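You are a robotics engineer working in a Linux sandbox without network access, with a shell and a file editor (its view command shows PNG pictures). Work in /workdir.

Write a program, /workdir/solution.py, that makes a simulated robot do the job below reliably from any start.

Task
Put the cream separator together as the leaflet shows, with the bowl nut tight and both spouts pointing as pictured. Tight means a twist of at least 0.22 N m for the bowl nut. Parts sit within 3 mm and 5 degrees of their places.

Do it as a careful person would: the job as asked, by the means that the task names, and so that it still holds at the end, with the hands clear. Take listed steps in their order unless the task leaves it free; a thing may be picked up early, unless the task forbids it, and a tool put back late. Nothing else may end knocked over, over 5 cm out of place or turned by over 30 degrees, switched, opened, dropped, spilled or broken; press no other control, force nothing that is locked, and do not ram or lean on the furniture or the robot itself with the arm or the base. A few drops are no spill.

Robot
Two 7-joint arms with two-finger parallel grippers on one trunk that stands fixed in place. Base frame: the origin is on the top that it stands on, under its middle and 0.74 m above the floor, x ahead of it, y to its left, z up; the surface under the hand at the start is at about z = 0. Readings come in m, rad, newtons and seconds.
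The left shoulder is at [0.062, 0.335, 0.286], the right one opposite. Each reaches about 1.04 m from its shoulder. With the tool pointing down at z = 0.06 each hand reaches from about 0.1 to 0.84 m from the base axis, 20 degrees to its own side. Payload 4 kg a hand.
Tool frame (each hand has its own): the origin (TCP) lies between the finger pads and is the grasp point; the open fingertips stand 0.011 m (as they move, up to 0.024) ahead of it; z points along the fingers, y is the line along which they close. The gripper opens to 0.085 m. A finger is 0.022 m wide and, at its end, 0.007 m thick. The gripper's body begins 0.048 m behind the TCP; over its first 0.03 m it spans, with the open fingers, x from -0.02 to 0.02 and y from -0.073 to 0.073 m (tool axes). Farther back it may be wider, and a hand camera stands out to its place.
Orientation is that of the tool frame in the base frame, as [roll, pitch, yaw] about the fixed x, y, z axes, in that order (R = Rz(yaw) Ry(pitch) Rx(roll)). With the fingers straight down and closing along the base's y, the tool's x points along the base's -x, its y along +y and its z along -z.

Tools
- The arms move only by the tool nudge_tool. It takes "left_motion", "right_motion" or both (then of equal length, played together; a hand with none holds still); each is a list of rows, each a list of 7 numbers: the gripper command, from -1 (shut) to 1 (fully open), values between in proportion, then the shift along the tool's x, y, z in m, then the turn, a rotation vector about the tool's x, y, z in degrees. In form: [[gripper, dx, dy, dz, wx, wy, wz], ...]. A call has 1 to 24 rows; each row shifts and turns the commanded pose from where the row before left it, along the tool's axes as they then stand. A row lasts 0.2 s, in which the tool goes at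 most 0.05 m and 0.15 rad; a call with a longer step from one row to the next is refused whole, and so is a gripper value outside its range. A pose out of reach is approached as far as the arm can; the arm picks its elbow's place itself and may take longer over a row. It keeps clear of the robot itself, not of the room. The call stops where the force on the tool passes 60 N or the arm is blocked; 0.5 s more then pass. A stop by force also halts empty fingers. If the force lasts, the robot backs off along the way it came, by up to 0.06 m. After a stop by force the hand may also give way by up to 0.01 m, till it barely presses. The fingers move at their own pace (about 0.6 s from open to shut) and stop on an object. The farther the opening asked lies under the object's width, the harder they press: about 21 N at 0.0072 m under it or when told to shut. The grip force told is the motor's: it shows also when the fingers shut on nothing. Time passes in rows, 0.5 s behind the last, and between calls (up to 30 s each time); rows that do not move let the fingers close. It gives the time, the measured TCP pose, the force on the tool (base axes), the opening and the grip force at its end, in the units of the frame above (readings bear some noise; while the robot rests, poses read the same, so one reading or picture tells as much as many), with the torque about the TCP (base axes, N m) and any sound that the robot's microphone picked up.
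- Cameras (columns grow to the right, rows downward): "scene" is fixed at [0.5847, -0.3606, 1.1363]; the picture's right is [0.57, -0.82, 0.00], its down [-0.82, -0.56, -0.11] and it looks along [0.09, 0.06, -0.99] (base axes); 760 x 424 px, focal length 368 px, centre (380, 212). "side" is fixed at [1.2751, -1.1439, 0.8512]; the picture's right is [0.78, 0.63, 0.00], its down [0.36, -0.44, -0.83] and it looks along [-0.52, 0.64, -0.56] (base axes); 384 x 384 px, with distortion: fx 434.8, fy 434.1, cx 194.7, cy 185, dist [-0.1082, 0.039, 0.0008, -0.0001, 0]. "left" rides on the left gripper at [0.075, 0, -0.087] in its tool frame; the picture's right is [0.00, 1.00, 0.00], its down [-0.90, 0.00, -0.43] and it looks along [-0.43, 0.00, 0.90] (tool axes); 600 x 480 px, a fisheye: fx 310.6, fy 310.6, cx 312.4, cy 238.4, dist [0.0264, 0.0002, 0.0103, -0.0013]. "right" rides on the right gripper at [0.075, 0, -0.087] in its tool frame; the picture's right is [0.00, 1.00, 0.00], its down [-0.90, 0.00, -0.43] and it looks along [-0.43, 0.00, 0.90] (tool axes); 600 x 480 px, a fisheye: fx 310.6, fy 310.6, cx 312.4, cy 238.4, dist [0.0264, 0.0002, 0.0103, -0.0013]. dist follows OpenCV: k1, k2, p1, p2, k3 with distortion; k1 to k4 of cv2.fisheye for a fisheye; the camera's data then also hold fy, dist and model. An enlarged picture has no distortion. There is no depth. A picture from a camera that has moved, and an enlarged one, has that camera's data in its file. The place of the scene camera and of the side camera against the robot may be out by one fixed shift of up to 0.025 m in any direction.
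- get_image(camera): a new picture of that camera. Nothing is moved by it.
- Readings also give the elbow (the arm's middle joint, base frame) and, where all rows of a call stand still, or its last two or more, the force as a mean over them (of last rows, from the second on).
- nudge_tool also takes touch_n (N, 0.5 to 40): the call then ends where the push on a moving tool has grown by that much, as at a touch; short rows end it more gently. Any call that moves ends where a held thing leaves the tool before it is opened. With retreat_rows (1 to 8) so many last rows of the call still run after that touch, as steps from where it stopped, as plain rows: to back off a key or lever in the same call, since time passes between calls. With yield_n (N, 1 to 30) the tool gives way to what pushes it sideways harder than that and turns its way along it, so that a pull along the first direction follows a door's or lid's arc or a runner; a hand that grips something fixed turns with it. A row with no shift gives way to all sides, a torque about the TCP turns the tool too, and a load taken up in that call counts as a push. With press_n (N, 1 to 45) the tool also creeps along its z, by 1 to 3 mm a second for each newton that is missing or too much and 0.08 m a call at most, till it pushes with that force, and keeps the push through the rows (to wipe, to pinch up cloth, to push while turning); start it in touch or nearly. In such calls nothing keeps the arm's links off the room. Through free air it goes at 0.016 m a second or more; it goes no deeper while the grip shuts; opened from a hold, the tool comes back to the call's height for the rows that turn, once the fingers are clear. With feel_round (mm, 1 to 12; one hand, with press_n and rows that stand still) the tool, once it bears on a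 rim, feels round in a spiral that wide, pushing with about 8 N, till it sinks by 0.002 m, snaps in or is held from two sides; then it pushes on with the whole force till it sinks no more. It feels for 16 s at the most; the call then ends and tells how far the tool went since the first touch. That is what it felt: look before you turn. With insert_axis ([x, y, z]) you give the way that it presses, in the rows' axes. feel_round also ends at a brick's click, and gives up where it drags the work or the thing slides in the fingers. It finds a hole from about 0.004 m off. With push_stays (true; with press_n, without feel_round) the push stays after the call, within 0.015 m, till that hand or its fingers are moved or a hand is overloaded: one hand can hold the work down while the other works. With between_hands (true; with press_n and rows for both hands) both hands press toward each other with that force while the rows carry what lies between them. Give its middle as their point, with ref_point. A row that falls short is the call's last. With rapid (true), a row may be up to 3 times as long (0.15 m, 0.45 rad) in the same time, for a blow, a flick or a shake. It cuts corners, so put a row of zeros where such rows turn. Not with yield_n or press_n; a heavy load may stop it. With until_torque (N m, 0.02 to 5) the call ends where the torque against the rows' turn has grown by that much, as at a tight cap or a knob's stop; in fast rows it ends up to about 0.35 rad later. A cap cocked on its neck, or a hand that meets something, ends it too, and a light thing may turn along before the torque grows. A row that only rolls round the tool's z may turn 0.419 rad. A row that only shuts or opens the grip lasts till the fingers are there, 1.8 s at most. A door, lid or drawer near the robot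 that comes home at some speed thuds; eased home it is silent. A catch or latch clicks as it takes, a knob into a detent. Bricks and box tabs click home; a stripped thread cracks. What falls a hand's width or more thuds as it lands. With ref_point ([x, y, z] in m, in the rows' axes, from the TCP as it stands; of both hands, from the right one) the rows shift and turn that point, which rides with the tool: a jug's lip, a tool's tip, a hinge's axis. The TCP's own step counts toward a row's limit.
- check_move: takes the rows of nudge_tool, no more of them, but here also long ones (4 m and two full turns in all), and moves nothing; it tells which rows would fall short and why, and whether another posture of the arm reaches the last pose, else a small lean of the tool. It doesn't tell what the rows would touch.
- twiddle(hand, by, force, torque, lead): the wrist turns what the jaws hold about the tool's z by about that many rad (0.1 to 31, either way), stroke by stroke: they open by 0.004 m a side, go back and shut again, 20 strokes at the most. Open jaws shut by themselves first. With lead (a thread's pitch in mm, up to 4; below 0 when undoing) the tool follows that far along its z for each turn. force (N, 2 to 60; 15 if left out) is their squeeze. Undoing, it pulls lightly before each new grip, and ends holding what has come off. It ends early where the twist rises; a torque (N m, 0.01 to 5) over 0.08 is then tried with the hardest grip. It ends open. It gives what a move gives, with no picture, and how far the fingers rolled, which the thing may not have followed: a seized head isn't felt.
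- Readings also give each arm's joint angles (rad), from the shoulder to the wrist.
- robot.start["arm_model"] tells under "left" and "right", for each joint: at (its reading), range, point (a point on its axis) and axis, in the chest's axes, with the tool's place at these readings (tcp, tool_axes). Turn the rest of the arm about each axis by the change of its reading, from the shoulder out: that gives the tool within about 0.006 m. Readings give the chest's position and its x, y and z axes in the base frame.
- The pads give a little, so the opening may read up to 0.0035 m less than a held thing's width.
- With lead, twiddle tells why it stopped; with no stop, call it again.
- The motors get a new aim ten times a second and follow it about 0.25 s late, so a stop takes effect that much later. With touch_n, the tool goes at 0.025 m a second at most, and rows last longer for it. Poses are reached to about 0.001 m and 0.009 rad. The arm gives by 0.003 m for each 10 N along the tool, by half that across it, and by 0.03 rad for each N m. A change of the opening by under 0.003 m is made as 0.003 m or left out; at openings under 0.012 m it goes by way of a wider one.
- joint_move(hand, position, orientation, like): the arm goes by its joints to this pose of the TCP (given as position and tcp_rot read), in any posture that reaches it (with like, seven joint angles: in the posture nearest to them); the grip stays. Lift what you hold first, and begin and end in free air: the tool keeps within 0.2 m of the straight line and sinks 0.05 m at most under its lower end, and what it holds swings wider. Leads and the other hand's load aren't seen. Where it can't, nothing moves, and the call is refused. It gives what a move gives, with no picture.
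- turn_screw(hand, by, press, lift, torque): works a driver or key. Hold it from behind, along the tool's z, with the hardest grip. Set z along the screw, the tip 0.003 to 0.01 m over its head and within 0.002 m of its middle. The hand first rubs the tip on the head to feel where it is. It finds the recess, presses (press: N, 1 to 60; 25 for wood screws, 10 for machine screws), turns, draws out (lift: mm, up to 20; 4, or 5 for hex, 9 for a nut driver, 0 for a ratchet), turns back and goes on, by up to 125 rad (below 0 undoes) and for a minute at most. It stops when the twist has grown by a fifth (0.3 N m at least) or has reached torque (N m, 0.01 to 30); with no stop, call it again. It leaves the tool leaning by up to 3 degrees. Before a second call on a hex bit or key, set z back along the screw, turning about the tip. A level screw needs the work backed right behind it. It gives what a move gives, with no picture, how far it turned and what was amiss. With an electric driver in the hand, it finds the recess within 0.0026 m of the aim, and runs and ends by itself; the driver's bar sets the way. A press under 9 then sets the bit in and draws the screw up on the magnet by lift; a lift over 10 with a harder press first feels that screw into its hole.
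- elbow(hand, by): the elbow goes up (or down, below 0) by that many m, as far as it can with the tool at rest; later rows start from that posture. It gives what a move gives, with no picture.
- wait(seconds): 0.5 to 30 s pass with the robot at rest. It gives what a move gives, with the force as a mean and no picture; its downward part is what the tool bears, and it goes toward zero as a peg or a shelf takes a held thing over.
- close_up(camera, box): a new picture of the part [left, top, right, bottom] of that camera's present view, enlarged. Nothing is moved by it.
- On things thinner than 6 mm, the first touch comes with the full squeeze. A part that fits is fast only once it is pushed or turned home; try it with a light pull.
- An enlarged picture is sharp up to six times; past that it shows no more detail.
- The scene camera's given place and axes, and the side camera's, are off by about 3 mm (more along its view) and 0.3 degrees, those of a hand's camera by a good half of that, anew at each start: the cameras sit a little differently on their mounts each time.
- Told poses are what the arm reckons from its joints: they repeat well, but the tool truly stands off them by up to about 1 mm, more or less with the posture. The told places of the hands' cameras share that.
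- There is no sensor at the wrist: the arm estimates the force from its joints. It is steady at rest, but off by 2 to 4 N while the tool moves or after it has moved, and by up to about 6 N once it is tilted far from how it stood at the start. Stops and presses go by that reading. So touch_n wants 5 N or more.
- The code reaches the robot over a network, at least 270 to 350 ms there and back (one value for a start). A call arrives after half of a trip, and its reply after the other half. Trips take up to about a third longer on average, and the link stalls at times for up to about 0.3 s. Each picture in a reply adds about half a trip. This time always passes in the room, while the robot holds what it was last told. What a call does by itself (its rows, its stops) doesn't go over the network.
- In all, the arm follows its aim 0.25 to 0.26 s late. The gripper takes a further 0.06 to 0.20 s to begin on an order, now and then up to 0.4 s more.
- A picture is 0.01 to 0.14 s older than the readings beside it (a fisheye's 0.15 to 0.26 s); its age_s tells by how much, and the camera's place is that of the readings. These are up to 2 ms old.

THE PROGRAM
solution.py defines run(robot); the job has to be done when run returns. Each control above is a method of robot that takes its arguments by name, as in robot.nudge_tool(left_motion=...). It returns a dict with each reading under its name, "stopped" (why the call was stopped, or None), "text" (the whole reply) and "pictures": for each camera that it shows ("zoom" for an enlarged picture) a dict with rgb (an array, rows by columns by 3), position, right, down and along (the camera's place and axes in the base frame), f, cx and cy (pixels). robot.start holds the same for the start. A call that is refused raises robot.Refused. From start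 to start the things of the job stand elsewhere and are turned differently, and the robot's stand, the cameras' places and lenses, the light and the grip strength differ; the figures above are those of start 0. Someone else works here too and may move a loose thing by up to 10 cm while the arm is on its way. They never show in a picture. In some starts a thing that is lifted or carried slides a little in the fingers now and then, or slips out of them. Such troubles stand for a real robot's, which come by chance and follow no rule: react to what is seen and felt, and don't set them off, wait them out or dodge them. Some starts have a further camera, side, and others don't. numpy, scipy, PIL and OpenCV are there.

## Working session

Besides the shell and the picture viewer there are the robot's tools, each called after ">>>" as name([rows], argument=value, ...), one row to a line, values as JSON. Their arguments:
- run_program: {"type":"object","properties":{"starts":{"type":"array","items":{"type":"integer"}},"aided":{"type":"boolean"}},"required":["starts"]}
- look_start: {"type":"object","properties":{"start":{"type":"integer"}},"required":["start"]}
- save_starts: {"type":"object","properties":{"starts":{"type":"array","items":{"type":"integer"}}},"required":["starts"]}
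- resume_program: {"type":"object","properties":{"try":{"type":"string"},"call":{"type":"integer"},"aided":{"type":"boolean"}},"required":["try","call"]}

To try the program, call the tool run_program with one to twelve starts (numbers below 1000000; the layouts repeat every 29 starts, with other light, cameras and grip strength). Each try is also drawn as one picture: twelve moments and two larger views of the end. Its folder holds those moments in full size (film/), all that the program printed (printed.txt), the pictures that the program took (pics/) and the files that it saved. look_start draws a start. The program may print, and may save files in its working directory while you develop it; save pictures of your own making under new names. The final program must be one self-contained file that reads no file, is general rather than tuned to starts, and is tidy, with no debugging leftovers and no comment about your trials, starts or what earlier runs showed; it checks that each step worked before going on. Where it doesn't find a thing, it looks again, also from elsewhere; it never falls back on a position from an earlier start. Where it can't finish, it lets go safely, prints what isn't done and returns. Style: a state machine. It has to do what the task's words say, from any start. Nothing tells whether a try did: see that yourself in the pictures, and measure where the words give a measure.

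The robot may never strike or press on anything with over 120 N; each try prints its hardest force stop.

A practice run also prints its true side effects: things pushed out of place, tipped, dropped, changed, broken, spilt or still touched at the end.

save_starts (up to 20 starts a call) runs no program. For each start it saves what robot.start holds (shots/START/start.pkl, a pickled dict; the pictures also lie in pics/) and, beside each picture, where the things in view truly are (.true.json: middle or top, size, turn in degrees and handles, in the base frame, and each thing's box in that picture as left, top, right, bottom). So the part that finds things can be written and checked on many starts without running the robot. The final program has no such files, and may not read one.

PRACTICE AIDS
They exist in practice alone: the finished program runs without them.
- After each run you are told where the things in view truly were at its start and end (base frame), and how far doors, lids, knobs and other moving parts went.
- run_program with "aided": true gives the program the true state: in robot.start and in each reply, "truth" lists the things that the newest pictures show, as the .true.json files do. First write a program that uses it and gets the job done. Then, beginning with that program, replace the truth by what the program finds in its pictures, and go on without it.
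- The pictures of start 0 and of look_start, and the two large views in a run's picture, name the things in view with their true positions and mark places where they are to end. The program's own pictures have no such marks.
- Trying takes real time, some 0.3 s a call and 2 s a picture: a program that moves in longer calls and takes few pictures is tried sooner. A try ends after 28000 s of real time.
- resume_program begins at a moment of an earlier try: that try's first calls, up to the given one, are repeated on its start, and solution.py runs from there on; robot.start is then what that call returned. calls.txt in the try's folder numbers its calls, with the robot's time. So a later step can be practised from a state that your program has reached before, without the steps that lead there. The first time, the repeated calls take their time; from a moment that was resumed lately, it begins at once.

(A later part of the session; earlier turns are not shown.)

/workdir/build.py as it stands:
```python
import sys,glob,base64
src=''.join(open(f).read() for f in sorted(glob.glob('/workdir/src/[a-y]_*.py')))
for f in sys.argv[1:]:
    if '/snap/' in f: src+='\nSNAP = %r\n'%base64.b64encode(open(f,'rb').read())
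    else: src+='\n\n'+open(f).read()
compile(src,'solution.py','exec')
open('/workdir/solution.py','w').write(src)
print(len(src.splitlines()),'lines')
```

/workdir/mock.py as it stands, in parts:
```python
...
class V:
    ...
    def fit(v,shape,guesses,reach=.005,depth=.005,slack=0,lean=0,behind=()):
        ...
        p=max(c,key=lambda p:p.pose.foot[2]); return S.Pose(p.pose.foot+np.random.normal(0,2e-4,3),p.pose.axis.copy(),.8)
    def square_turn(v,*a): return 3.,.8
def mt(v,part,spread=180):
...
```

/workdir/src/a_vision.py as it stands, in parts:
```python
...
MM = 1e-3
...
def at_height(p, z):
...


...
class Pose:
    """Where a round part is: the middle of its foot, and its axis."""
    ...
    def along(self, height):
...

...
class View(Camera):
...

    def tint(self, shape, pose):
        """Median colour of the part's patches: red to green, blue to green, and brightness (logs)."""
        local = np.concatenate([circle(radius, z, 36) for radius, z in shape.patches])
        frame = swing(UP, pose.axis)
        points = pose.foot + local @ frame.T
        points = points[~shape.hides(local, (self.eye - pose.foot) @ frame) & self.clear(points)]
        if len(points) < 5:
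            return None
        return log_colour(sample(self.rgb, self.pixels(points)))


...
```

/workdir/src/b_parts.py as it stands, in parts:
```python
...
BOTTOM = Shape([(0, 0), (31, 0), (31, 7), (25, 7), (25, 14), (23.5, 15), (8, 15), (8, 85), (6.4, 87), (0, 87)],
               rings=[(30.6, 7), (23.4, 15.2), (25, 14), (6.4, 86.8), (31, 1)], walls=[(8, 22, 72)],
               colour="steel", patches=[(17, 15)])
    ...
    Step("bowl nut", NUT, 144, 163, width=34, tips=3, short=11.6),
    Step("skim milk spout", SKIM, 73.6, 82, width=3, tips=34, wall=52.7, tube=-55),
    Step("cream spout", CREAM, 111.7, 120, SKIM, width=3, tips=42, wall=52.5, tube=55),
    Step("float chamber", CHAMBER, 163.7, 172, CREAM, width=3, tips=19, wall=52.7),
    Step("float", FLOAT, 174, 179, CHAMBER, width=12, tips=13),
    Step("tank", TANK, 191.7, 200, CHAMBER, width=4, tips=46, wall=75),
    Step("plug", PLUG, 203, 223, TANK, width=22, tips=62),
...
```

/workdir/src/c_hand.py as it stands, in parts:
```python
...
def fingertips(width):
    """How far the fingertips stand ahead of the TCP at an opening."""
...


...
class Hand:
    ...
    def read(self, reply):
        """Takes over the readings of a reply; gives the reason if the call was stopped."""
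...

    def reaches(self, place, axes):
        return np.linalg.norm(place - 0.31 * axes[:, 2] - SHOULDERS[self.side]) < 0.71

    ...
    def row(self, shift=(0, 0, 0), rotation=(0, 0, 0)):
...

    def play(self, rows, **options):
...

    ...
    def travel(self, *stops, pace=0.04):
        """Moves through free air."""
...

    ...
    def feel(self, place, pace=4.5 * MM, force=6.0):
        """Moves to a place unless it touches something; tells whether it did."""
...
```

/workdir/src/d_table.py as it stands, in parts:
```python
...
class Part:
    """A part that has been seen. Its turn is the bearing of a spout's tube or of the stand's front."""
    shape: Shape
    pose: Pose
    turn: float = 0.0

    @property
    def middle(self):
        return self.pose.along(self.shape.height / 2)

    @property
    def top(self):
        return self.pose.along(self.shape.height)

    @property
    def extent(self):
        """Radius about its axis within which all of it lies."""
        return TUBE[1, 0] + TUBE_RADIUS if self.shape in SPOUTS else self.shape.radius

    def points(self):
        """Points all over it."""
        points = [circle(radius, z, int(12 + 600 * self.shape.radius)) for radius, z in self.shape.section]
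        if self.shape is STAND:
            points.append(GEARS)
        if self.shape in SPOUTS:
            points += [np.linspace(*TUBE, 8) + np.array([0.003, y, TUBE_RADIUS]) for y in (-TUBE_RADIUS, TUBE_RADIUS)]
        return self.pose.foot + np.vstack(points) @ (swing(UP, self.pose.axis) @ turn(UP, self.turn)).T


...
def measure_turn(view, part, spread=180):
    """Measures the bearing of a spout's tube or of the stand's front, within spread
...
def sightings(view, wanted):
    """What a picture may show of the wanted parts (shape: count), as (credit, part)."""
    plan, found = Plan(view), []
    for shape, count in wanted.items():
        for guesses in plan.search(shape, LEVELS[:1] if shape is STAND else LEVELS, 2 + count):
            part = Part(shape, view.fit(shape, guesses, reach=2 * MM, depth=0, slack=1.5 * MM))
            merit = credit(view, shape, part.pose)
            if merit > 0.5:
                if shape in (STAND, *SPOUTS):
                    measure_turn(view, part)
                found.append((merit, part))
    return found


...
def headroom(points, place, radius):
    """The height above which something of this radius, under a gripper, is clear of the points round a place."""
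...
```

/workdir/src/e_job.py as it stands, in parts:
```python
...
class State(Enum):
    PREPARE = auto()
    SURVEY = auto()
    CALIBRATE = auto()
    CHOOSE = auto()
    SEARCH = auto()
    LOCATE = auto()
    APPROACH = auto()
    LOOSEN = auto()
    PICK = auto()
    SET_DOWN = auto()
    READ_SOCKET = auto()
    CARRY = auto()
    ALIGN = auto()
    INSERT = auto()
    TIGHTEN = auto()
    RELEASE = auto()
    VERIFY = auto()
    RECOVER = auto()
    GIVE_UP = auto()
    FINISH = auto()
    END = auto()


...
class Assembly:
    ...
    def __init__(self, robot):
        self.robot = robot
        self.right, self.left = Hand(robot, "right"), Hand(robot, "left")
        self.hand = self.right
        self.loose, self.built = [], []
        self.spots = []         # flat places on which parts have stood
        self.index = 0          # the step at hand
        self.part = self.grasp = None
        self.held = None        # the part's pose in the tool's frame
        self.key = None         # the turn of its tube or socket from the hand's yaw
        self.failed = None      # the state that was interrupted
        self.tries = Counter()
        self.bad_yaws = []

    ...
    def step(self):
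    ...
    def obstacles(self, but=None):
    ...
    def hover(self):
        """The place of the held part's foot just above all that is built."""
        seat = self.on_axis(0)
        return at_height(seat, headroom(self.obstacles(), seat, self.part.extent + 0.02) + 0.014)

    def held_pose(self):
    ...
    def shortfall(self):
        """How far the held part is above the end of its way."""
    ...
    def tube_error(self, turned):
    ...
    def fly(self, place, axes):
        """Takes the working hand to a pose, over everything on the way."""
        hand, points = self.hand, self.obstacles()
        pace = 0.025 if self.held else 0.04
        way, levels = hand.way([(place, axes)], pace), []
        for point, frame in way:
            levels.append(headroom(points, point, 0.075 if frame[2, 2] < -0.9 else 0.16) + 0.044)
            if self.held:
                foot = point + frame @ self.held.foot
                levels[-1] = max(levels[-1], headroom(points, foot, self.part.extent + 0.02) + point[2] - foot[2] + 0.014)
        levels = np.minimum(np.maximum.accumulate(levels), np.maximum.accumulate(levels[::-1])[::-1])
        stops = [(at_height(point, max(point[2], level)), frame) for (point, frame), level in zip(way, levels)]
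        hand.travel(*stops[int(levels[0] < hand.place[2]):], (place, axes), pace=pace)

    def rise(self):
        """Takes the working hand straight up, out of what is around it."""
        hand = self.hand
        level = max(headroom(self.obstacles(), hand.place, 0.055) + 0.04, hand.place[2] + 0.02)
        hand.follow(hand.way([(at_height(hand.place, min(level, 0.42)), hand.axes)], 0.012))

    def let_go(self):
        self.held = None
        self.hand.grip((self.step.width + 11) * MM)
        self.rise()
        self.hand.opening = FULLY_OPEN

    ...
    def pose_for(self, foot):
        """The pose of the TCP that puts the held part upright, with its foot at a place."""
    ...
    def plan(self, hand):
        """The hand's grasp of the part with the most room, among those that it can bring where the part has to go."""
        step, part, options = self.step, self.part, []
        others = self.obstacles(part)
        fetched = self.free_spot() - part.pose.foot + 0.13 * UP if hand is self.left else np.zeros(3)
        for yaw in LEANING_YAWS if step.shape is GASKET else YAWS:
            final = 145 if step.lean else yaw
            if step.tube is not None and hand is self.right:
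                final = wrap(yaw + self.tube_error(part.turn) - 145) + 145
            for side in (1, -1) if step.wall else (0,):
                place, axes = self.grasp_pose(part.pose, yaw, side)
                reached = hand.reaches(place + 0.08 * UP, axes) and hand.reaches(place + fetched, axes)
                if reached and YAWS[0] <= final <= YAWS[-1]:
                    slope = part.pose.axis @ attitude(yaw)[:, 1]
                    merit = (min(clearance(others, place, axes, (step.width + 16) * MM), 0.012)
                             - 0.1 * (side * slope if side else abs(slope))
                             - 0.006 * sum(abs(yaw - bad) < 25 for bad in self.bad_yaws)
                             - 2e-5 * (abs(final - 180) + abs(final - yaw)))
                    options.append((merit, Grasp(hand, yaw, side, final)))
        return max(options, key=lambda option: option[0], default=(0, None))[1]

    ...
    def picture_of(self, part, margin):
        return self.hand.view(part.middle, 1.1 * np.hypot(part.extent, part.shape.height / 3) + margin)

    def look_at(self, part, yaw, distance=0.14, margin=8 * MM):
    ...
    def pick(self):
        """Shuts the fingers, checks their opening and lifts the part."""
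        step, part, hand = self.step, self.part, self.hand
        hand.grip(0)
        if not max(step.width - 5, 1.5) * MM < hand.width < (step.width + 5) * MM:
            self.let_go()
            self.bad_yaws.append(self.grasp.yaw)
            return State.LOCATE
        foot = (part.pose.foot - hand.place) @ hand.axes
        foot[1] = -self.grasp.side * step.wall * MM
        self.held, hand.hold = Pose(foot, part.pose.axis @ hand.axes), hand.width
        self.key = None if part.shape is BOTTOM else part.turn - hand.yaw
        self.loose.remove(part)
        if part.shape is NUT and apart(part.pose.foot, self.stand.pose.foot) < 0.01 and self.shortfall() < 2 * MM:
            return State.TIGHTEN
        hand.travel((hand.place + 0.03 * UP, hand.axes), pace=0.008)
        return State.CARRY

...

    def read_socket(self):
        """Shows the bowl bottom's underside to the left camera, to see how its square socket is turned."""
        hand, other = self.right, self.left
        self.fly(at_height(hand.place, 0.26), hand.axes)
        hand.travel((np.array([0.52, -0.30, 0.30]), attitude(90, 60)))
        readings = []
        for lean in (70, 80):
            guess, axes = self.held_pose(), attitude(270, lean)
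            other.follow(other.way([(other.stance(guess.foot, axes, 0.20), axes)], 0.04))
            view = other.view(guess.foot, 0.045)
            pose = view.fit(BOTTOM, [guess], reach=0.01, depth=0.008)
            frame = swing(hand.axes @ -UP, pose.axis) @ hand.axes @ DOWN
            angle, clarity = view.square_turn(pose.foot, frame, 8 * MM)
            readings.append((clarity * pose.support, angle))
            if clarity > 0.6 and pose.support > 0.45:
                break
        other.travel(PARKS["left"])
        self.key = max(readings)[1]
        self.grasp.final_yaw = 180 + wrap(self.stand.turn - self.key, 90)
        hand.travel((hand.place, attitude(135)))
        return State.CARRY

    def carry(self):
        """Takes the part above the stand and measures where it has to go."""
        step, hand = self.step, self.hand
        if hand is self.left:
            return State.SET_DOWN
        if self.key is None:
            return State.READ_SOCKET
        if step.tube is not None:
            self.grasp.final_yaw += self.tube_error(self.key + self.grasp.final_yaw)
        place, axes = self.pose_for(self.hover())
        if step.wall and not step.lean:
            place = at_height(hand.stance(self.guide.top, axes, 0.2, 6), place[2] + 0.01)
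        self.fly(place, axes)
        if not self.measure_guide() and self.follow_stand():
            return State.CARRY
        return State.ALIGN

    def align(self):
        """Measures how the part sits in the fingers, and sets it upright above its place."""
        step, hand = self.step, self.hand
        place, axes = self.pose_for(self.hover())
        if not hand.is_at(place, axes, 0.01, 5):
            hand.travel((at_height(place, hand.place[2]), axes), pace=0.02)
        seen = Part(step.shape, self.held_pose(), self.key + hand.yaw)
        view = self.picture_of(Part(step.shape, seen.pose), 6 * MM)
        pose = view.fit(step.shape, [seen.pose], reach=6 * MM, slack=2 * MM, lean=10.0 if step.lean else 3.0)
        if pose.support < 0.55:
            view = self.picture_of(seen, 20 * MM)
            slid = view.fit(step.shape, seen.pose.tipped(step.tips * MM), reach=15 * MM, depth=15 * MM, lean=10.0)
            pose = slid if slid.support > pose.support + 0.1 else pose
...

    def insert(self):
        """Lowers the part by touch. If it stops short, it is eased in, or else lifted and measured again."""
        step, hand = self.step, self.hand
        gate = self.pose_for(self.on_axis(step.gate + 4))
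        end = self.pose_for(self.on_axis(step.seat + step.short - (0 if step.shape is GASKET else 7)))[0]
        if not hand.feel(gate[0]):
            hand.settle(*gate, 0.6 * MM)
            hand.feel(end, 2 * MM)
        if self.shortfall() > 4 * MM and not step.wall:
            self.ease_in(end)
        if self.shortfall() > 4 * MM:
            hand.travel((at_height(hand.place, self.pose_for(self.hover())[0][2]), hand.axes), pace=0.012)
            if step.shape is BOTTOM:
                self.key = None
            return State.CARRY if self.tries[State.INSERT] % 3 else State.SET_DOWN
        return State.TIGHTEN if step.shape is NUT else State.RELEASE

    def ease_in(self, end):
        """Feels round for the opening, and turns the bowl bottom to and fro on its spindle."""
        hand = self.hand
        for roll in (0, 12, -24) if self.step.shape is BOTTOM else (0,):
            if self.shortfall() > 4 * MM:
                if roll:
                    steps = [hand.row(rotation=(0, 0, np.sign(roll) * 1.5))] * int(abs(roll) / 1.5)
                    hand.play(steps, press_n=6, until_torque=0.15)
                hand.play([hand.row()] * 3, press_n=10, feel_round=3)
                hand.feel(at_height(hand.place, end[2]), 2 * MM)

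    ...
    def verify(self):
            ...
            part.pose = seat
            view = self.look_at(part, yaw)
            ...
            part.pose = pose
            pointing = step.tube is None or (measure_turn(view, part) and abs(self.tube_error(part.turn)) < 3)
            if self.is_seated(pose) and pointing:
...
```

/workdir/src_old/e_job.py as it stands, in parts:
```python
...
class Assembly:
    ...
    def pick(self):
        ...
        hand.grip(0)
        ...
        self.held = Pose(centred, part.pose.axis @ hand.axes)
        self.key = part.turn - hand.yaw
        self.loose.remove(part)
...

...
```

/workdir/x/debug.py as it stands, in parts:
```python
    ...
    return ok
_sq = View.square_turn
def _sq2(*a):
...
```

View /workdir/v/a.png

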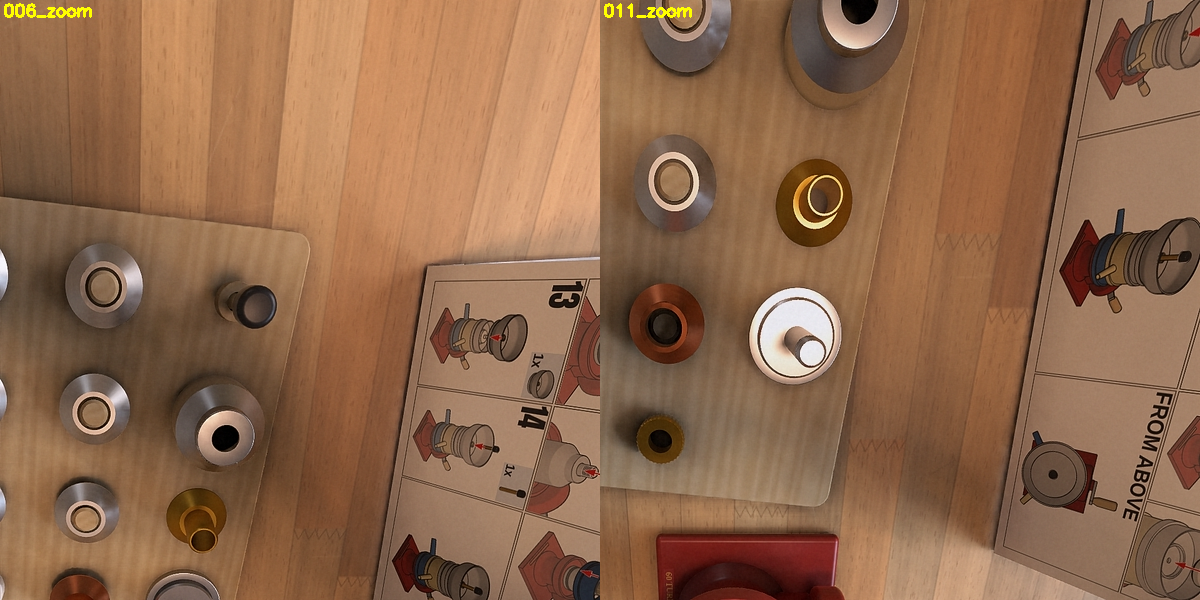

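```bash
cd /workdir; cp -r src src_027; python3 - <<'E'
import re
def sub(f,a,b):
    s=open(f).read(); assert s.count(a)==1,(f,a,s.count(a)); open(f,'w').write(s.replace(a,b))
def cut(f,a,b):
    s=open(f).read(); i=s.index(a); j=s.index(b,i); open(f,'w').write(s[:i]+s[j:])
J='src/e_job.py'
sub('src/d_table.py','LEVELS, 2 + count)','LEVELS, 5 + count)')
cut('src/a_vision.py','    def square_turn(','    def tint(')
cut(J,'    def read_socket(','    def carry(')
sub(J,'    READ_SOCKET = auto()\n','')
sub(J,'''        if self.key is None:
            return State.READ_SOCKET
''','')
sub(J,'self.key = None if part.shape is BOTTOM else part.turn - hand.yaw','self.key = part.turn - hand.yaw')
sub(J,"# the turn of its tube or socket from the hand's yaw","# the bearing of its tube from the hand's yaw")
sub(J,'''            if step.shape is BOTTOM:
                self.key = None
''','')
sub(J,'''        hand = self.hand
        for roll in (0, 12, -24) if self.step.shape is BOTTOM else (0,):
            if self.shortfall() > 4 * MM:
                if roll:
                    steps = [hand.row(rotation=(0, 0, np.sign(roll) * 1.5))] * int(abs(roll) / 1.5)
                    hand.play(steps, press_n=6, until_torque=0.15)
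                hand.play([hand.row()] * 3, press_n=10, feel_round=3)
                hand.feel(at_height(hand.place, end[2]), 2 * MM)
''','''        hand = self.hand
        for roll in (2.2, 2.2, 0, -2.2, -2.2) if self.step.shape is BOTTOM else (0,):
            if self.shortfall() > 4 * MM:
                if roll:
                    hand.play([hand.row(rotation=(0, 0, roll))] * 24, press_n=6, until_torque=0.15)
                else:
                    hand.play([hand.row()] * 3, press_n=10, feel_round=3)
                hand.feel(at_height(hand.place, end[2]), 2 * MM)
''')
sub(J,'"""Feels round for the opening, and turns the bowl bottom to and fro on its spindle."""','"""Feels round for the opening. The bowl bottom is turned until its square socket drops onto the spindle."""')
# slack
sub(J,'''        return at_height(seat, headroom(self.obstacles(), seat, self.part.extent + 0.02) + 0.014)
''','''        return at_height(seat, headroom(self.obstacles(), seat, self.part.extent + 0.02) + self.margin())

    def margin(self):
        """How far the held part's foot is kept above things, which allows for it to slide in the fingers."""
        return 0.012 + max(self.held_pose().along(self.part.shape.height)[2] - self.hand.lowest, 0.002)
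''')
sub(J,'''                levels[-1] = max(levels[-1], headroom(points, foot, self.part.extent + 0.02) + point[2] - foot[2] + 0.014)
''','''                lift = headroom(points, foot, self.part.extent + 0.02) + self.margin() - foot[2]
                levels[-1] = max(levels[-1], point[2] + lift)
''')
sub('src/c_hand.py','''    def reaches(self''','''    @property
    def lowest(self):
        """The height of the fingertips."""
        return self.place[2] + self.axes[2, 2] * fingertips(self.width)

    def reaches(self''')
# align
s=open(J).read(); i=s.index('        step, hand = self.step, self.hand\n        place, axes = self.pose_for(self.hover())\n        if not hand.is_at'); j=s.index('    def insert(')
s=s[:i]+'''        step, hand = self.step, self.hand
        if step.wall and not step.lean:
            place, axes = self.pose_for(self.hover())
            hand.travel((at_height(place, hand.place[2]), axes), pace=0.02)
        seen = Part(step.shape, self.held_pose(), self.key + hand.yaw)
        view = self.picture_of(seen, 6 * MM)
        pose = view.fit(step.shape, [seen.pose], reach=6 * MM, slack=2 * MM, lean=10.0 if step.lean else 3.0)
        if pose.support < 0.62:
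            view = self.picture_of(seen, 20 * MM)
            slides = [Pose(seen.pose.along(-slide), seen.pose.axis) for slide in np.arange(0, self.margin(), 8 * MM)]
            slid = view.fit(step.shape, slides, reach=8 * MM, lean=5.0)
            tipped = view.fit(step.shape, seen.pose.tipped(step.tips * MM), reach=15 * MM, depth=15 * MM, lean=10.0)
            pose = max((pose.support + 0.05, 0, pose), (slid.support, 1, slid), (tipped.support - 0.05, 2, tipped))[2]
        if pose.support < 0.35:
            return State.SET_DOWN
        self.held = Pose((pose.foot - hand.place) @ hand.axes, pose.axis @ hand.axes)
        seen.pose = pose
        if step.tube is not None and self.measure_tube(seen, spread=6):
            self.key = seen.turn - hand.yaw
            self.grasp.final_yaw += self.tube_error(self.key + self.grasp.final_yaw)
        place, axes = self.pose_for(self.hover())
        if Pose(place, -axes[:, 2]).tilt > abs(step.lean) + 20:
            return State.SET_DOWN
        hand.travel((place, axes), pace=0.02)
        return State.INSERT

'''+s[j:]
open(J,'w').write(s)
sub(J,'''1.1 * np.hypot(part.extent, part.shape.height / 3) + margin)
''','''1.1 * np.hypot(part.shape.radius, part.shape.height / 3) + margin)

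    def measure_tube(self, part, spread=180):
        """Measures the bearing of a spout's tube; tells whether it showed."""
        return measure_turn(self.picture_of(part, part.extent - part.shape.radius), part, spread=spread)
''')
sub(J,'''            measure_turn(view, part)
        return True''','''            self.measure_tube(part)
        return True''')
sub(J,'(measure_turn(view, part) and abs','(self.measure_tube(part) and abs')
sub(J,'''                             - 2e-5 * (abs(final - 180) + abs(final - yaw)))''','''                             - 1e-4 * max(abs(yaw - 145), abs(final - 145), 95)
                             - 2e-5 * (abs(final - 180) + abs(final - yaw)))''')
P='src/b_parts.py'
sub(P,'SKIM, 73.6,','SKIM, 73.9,'); sub(P,'CREAM, 111.7,','CREAM, 112.2,'); sub(P,'FLOAT, 174,','FLOAT, 174.6,'); sub(P,'TANK, 191.7,','TANK, 190.3,')
s=open('x/debug.py').read(); i=s.index('_sq = View'); j=s.index('_vinit'); open('x/debug.py','w').write(s[:i]+s[j:])
E
grep -n "square\|READ_SOCKET" mock.py | head; cat mock.py | head -120
```

```text
89:    def square_turn(v,*a): return 3.,.8
"""Kinematic stand-in for the robot and the vision, to exercise the state machine's logic."""
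import sys, numpy as np, pickle, json, random, traceback
from scipy.spatial.transform import Rotation as R
from dev import load
S=load(); MM=1e-3
name=lambda sh:next(n for n,v in S.__dict__.items() if v is sh)
class World:
    def __init__(w,seed,trouble):
        w.r=random.Random(seed); w.trouble=trouble; w.t=0; w.calls=0; w.log=[]
        P=lambda sh,x,y,z,t=0:S.Part(sh,S.Pose(np.array([x,y,z])*MM),t)
        j=lambda:w.r.uniform(-15,15); a,b,c,d=j()+15,j(),j()+15,j()
        w.stand=P(S.STAND,542,-190,0,1)
        w.parts=[P(sh,x+a,y+b,z) for sh,x,y,z in [(S.BOTTOM,480,-402,10),(S.GASKET,654,-335,22.5),(S.DISTRIBUTOR,475,-480,10),*[(S.DISC,x,y,22.5) for x in (555,640) for y in (-487,-565,-643)],(S.COPPER,565,-407,22.5),(S.HOOD,470,-558,10),(S.NUT,569,-329,10),(S.FLOAT,649,-413,10),(S.PLUG,465,-636,10)]]
        w.parts+=[P(S.SKIM,638+c,-13+d,10,143),P(S.CREAM,623+c,191+d,10,-90),P(S.CHAMBER,443+c,-29+d,10),P(S.TANK,447+c,158+d,10)]
        w.start=pickle.load(open('shots/%d/start.pkl'%(seed%29),'rb'))
        w.h={s:dict(p=np.array(w.start[s+'_position']),R=R.from_euler('xyz',w.start[s+'_tcp_rot']).as_matrix(),w=.085,held=None) for s in('left','right')}
        w.placed=[]
    class Refused(Exception): pass
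    def reply(w,stop=None):
        w.calls+=1; w.t+=.9
        if w.calls>4000: raise RuntimeError('endless')
        d=dict(stopped=stop,text='',time=w.t)
        for s,h in w.h.items():
            d[s+'_position']=h['p'].tolist(); d[s+'_tcp_rot']=R.from_matrix(h['R']).as_euler('xyz').tolist(); d[s+'_width']=h['w']; d[s+'_joint angles']=S.POSTURES[s]
        return d
    def step_of(w,p):
        return next(s for s in S.STEPS[min(len([q for q in w.placed if q is not p]),17):]+S.STEPS if s.shape is p.shape)
    def drop(w,h):
        p=h['held'][0]; h['held']=None; st=w.step_of(p)
        if S.apart(p.pose.foot,w.stand.pose.foot)<.004:
            z=st.seat+(st.short if p.shape is S.NUT and p.pose.foot[2]>.15 else 0)
            p.pose=S.Pose(S.at_height(w.stand.pose.foot,z*MM)); w.placed.append(p)
            if w.r.random()<w.trouble*.5 and p.shape is not S.NUT: p.pose=S.Pose(p.pose.foot+[0,0,.006],S.unit(np.array([.12,0,1]))); w.log.append('askew '+name(p.shape))
        elif S.apart(p.pose.foot,w.stand.pose.foot)<.12: p.pose=S.Pose(np.array([.70,-.2+w.r.uniform(-.1,.1),0]))
        else: p.pose=S.Pose(S.at_height(p.pose.foot,.01))
    def nudge_tool(w,left_motion=None,right_motion=None,touch_n=None,**k):
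        side='left' if left_motion else 'right'; rows=left_motion or right_motion; h=w.h[side]
        assert 1<=len(rows)<=24; json.dumps(rows)
        for row in rows:
            assert -1<=row[0]<=1 and np.linalg.norm(row[1:4])<=.05 and np.radians(np.linalg.norm(row[4:]))<=.15,row
        if w.r.random()<w.trouble*.02: w.log.append('force stop'); return w.reply('force')
        for row in rows:
            w.t+=max(.2,np.linalg.norm(row[1:4])/.025 if touch_n else 0)
            ask=(row[0]+1)/2*.085
            if h['held'] and ask>h['w']+.001: w.drop(h)
            if not h['held']:
                if ask<.001 and h['w']>.001:
                    for p in [q for q in w.parts if q not in w.placed[:-1]]:
                        st=w.step_of(p); tip=h['p']+h['R']@[np.sign(st.lean)*.011,0,S.fingertips(st.width*MM)]
                        if abs(S.apart(tip,p.pose.along(st.tips*MM))-st.wall*MM)<.004 and abs(tip[2]-p.pose.foot[2]-st.tips*MM)<.009:
                            h['held']=(p,(p.pose.foot-h['p'])@h['R'],p.pose.axis@h['R'],p.turn-S.tip_and_yaw(h['R'])[1]+w.r.uniform(-4,4)); ask=st.width*MM
                            if p in w.placed: w.placed.remove(p)
                            break
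                if abs(ask-.0575)<1e-4:
                    g=w.parts[1]; a=h['R'][:,1]
                    if abs(g.pose.foot[2]-.0225)<1e-6 and S.apart(g.pose.foot,h['p'])<.005: g.pose=S.Pose(g.pose.foot+.006*a-[0,0,.001],S.turn(np.cross(S.UP,a),8)@S.UP)
                h['w']=ask
            p1=h['p']+h['R']@row[1:4]; R1=h['R']@R.from_rotvec(row[4:],degrees=True).as_matrix()
            if np.linalg.norm(p1-.31*R1[:,2]-S.SHOULDERS[side])>.733: w.log.append('short %s %s'%(side,p1.round(3))); return w.reply()
            h['p'],h['R']=p1,R1
            if h['held']:
                p,f,a,key=h['held']; p.pose=S.Pose(h['p']+h['R']@f,h['R']@a); p.turn=key+S.tip_and_yaw(h['R'])[1]; st=w.step_of(p)
                on=S.apart(p.pose.foot,w.stand.pose.foot)<.01
                floor=(st.seat+st.short-(3 if p.shape is S.GASKET else 0))*MM if on else .01
                if on and touch_n and w.r.random()<w.trouble*.03: w.log.append('jam '+name(p.shape)); return w.reply('touch')
                if p.pose.foot[2]<floor-1e-4 and (h['R']@row[1:4])[2]<0:
                    dz=floor-p.pose.foot[2]; h['p'][2]+=dz; p.pose.foot[2]+=dz; return w.reply('touch')
                if w.r.random()<w.trouble*.01:
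                    w.log.append('slip '+name(p.shape)); w.drop(h); h['w']=0; return w.reply('the held thing left the tool')
            elif touch_n and w.r.random()<w.trouble*.05:
                p=min([q for q in w.parts if q not in w.placed] or w.parts,key=lambda p:S.apart(p.pose.foot,h['p']))
                to=S.at_height(p.pose.foot+S.heading(w.r.uniform(0,360))*w.r.uniform(.02,.1),.01)
                if p not in w.placed and p.shape is not S.PLUG and to[0]<.7 and all(S.apart(to,q.pose.foot)>p.extent+q.extent+.005 for q in w.parts+[w.stand] if q is not p):
                    p.pose=S.Pose(to); w.log.append('moved '+name(p.shape))
        return w.reply()
    def twiddle(w,hand,**k):
        h=w.h[hand]; n=next(p for p in w.parts if p.shape is S.NUT); dz=min(.005,n.pose.foot[2]-.144); h['p'][2]-=dz; n.pose.foot[2]-=dz; w.t+=60
        h['held']=None; h['w']=.05
        if n not in w.placed: w.placed.append(n)
        return w.reply('the twist at the wrist rose to the torque asked for' if dz<.005 else None)
    def joint_move(w,hand,position,orientation,like):
        w.h[hand].update(p=np.array(position),R=R.from_euler('xyz',orientation).as_matrix()); return w.reply()
class V:
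    def __init__(v,w,c,r): v.w,v.c,v.r=w,c,r; w.t+=.8; w.calls+=1
    def fit(v,shape,guesses,reach=.005,depth=.005,slack=0,lean=0,behind=()):
        g=guesses[0]; c=[p for p in v.w.parts+[v.w.stand] if p.shape is shape and S.apart(p.pose.foot,g.foot)<reach+.002 and abs(p.pose.foot[2]-g.foot[2])<depth+.004]
        if not c: return S.Pose(g.foot.copy(),g.axis,.1)
        p=max(c,key=lambda p:p.pose.foot[2]); return S.Pose(p.pose.foot+np.random.normal(0,2e-4,3),p.pose.axis.copy(),.8)
    def square_turn(v,*a): return 3.,.8
def mt(v,part,spread=180):
    part.turn=S.wrap(next(p.turn for p in v.w.parts+[v.w.stand] if p.shape is part.shape)); return True
S.measure_turn=mt; S.credit=lambda v,s,p:p.support; S.solve_mount=lambda *a:np.zeros(6)
S.sightings=lambda v,wanted:[(.8,S.Part(p.shape,S.Pose(p.pose.foot.copy()+1e-5,support=.8),p.turn)) for p in v.w.parts+[v.w.stand] if wanted[p.shape] and S.apart(p.pose.foot,v.c)<v.r and p.pose.foot[2]<.03]
S.Hand.view=lambda h,c,r:V(h.robot,c,r)
for st in S.State:
    if st is not S.State.END:
        def wrapit(n,f):
            def g(self):
                self.robot.log.append(n+str(self.index)); return f(self)
            return g
        setattr(S.Assembly,st.name.lower(),wrapit(st.name.lower(),getattr(S.Assembly,st.name.lower())))
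if __name__=='__main__':
    tr=float(sys.argv[1])
    for seed in range(int(sys.argv[2]),int(sys.argv[3])):
        w=World(seed,tr); np.random.seed(seed)
        try: S.run(w)
        except Exception: traceback.print_exc(); print(w.log[-30:]); continue
        ok=[p.shape for p in w.placed]==[s.shape for s in S.STEPS]
        print(seed,ok,'t=%d calls=%d'%(w.t,w.calls),[l for l in w.log if ' ' in l][:14],[round(p.turn) for p in w.parts if p.shape in S.SPOUTS])
        if not ok or len(sys.argv)>4: print('   ',' '.join(w.log[-(500 if len(sys.argv)>4 else 60):]))
```

```bash
cd /workdir; python3 mock.py 0 0 3; python3 mock.py 0.1 0 4; python3 build.py x/debug.py; python3 -c "import solution"; rm -f log.txt; tail -3 solution.py
```

```text
The separator is assembled.
0 True t=902 calls=379 [] [306, 56]
The separator is assembled.
1 True t=901 calls=378 [] [306, 56]
The separator is assembled.
2 True t=903 calls=379 [] [306, 56]
The separator is assembled.
0 True t=996 calls=424 ['askew BOTTOM', 'jam BOTTOM', 'jam BOTTOM', 'force stop', 'jam DISC', 'moved TANK'] [306, 56]
The separator is assembled.
1 True t=996 calls=433 ['slip DISC', 'askew DISC', 'jam DISC', 'askew CREAM'] [306, 56]
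The separator is assembled.
2 True t=900 calls=379 ['slip HOOD'] [306, 56]
The separator is assembled.
3 True t=930 calls=397 ['jam DISC', 'jam NUT', 'slip CHAMBER', 'moved FLOAT', 'force stop'] [306, 56]
1455 lines
    if _s is not State.END: _trace(_s.name.lower())
def run(robot):
    Assembly(_Robot(robot)).run()
```

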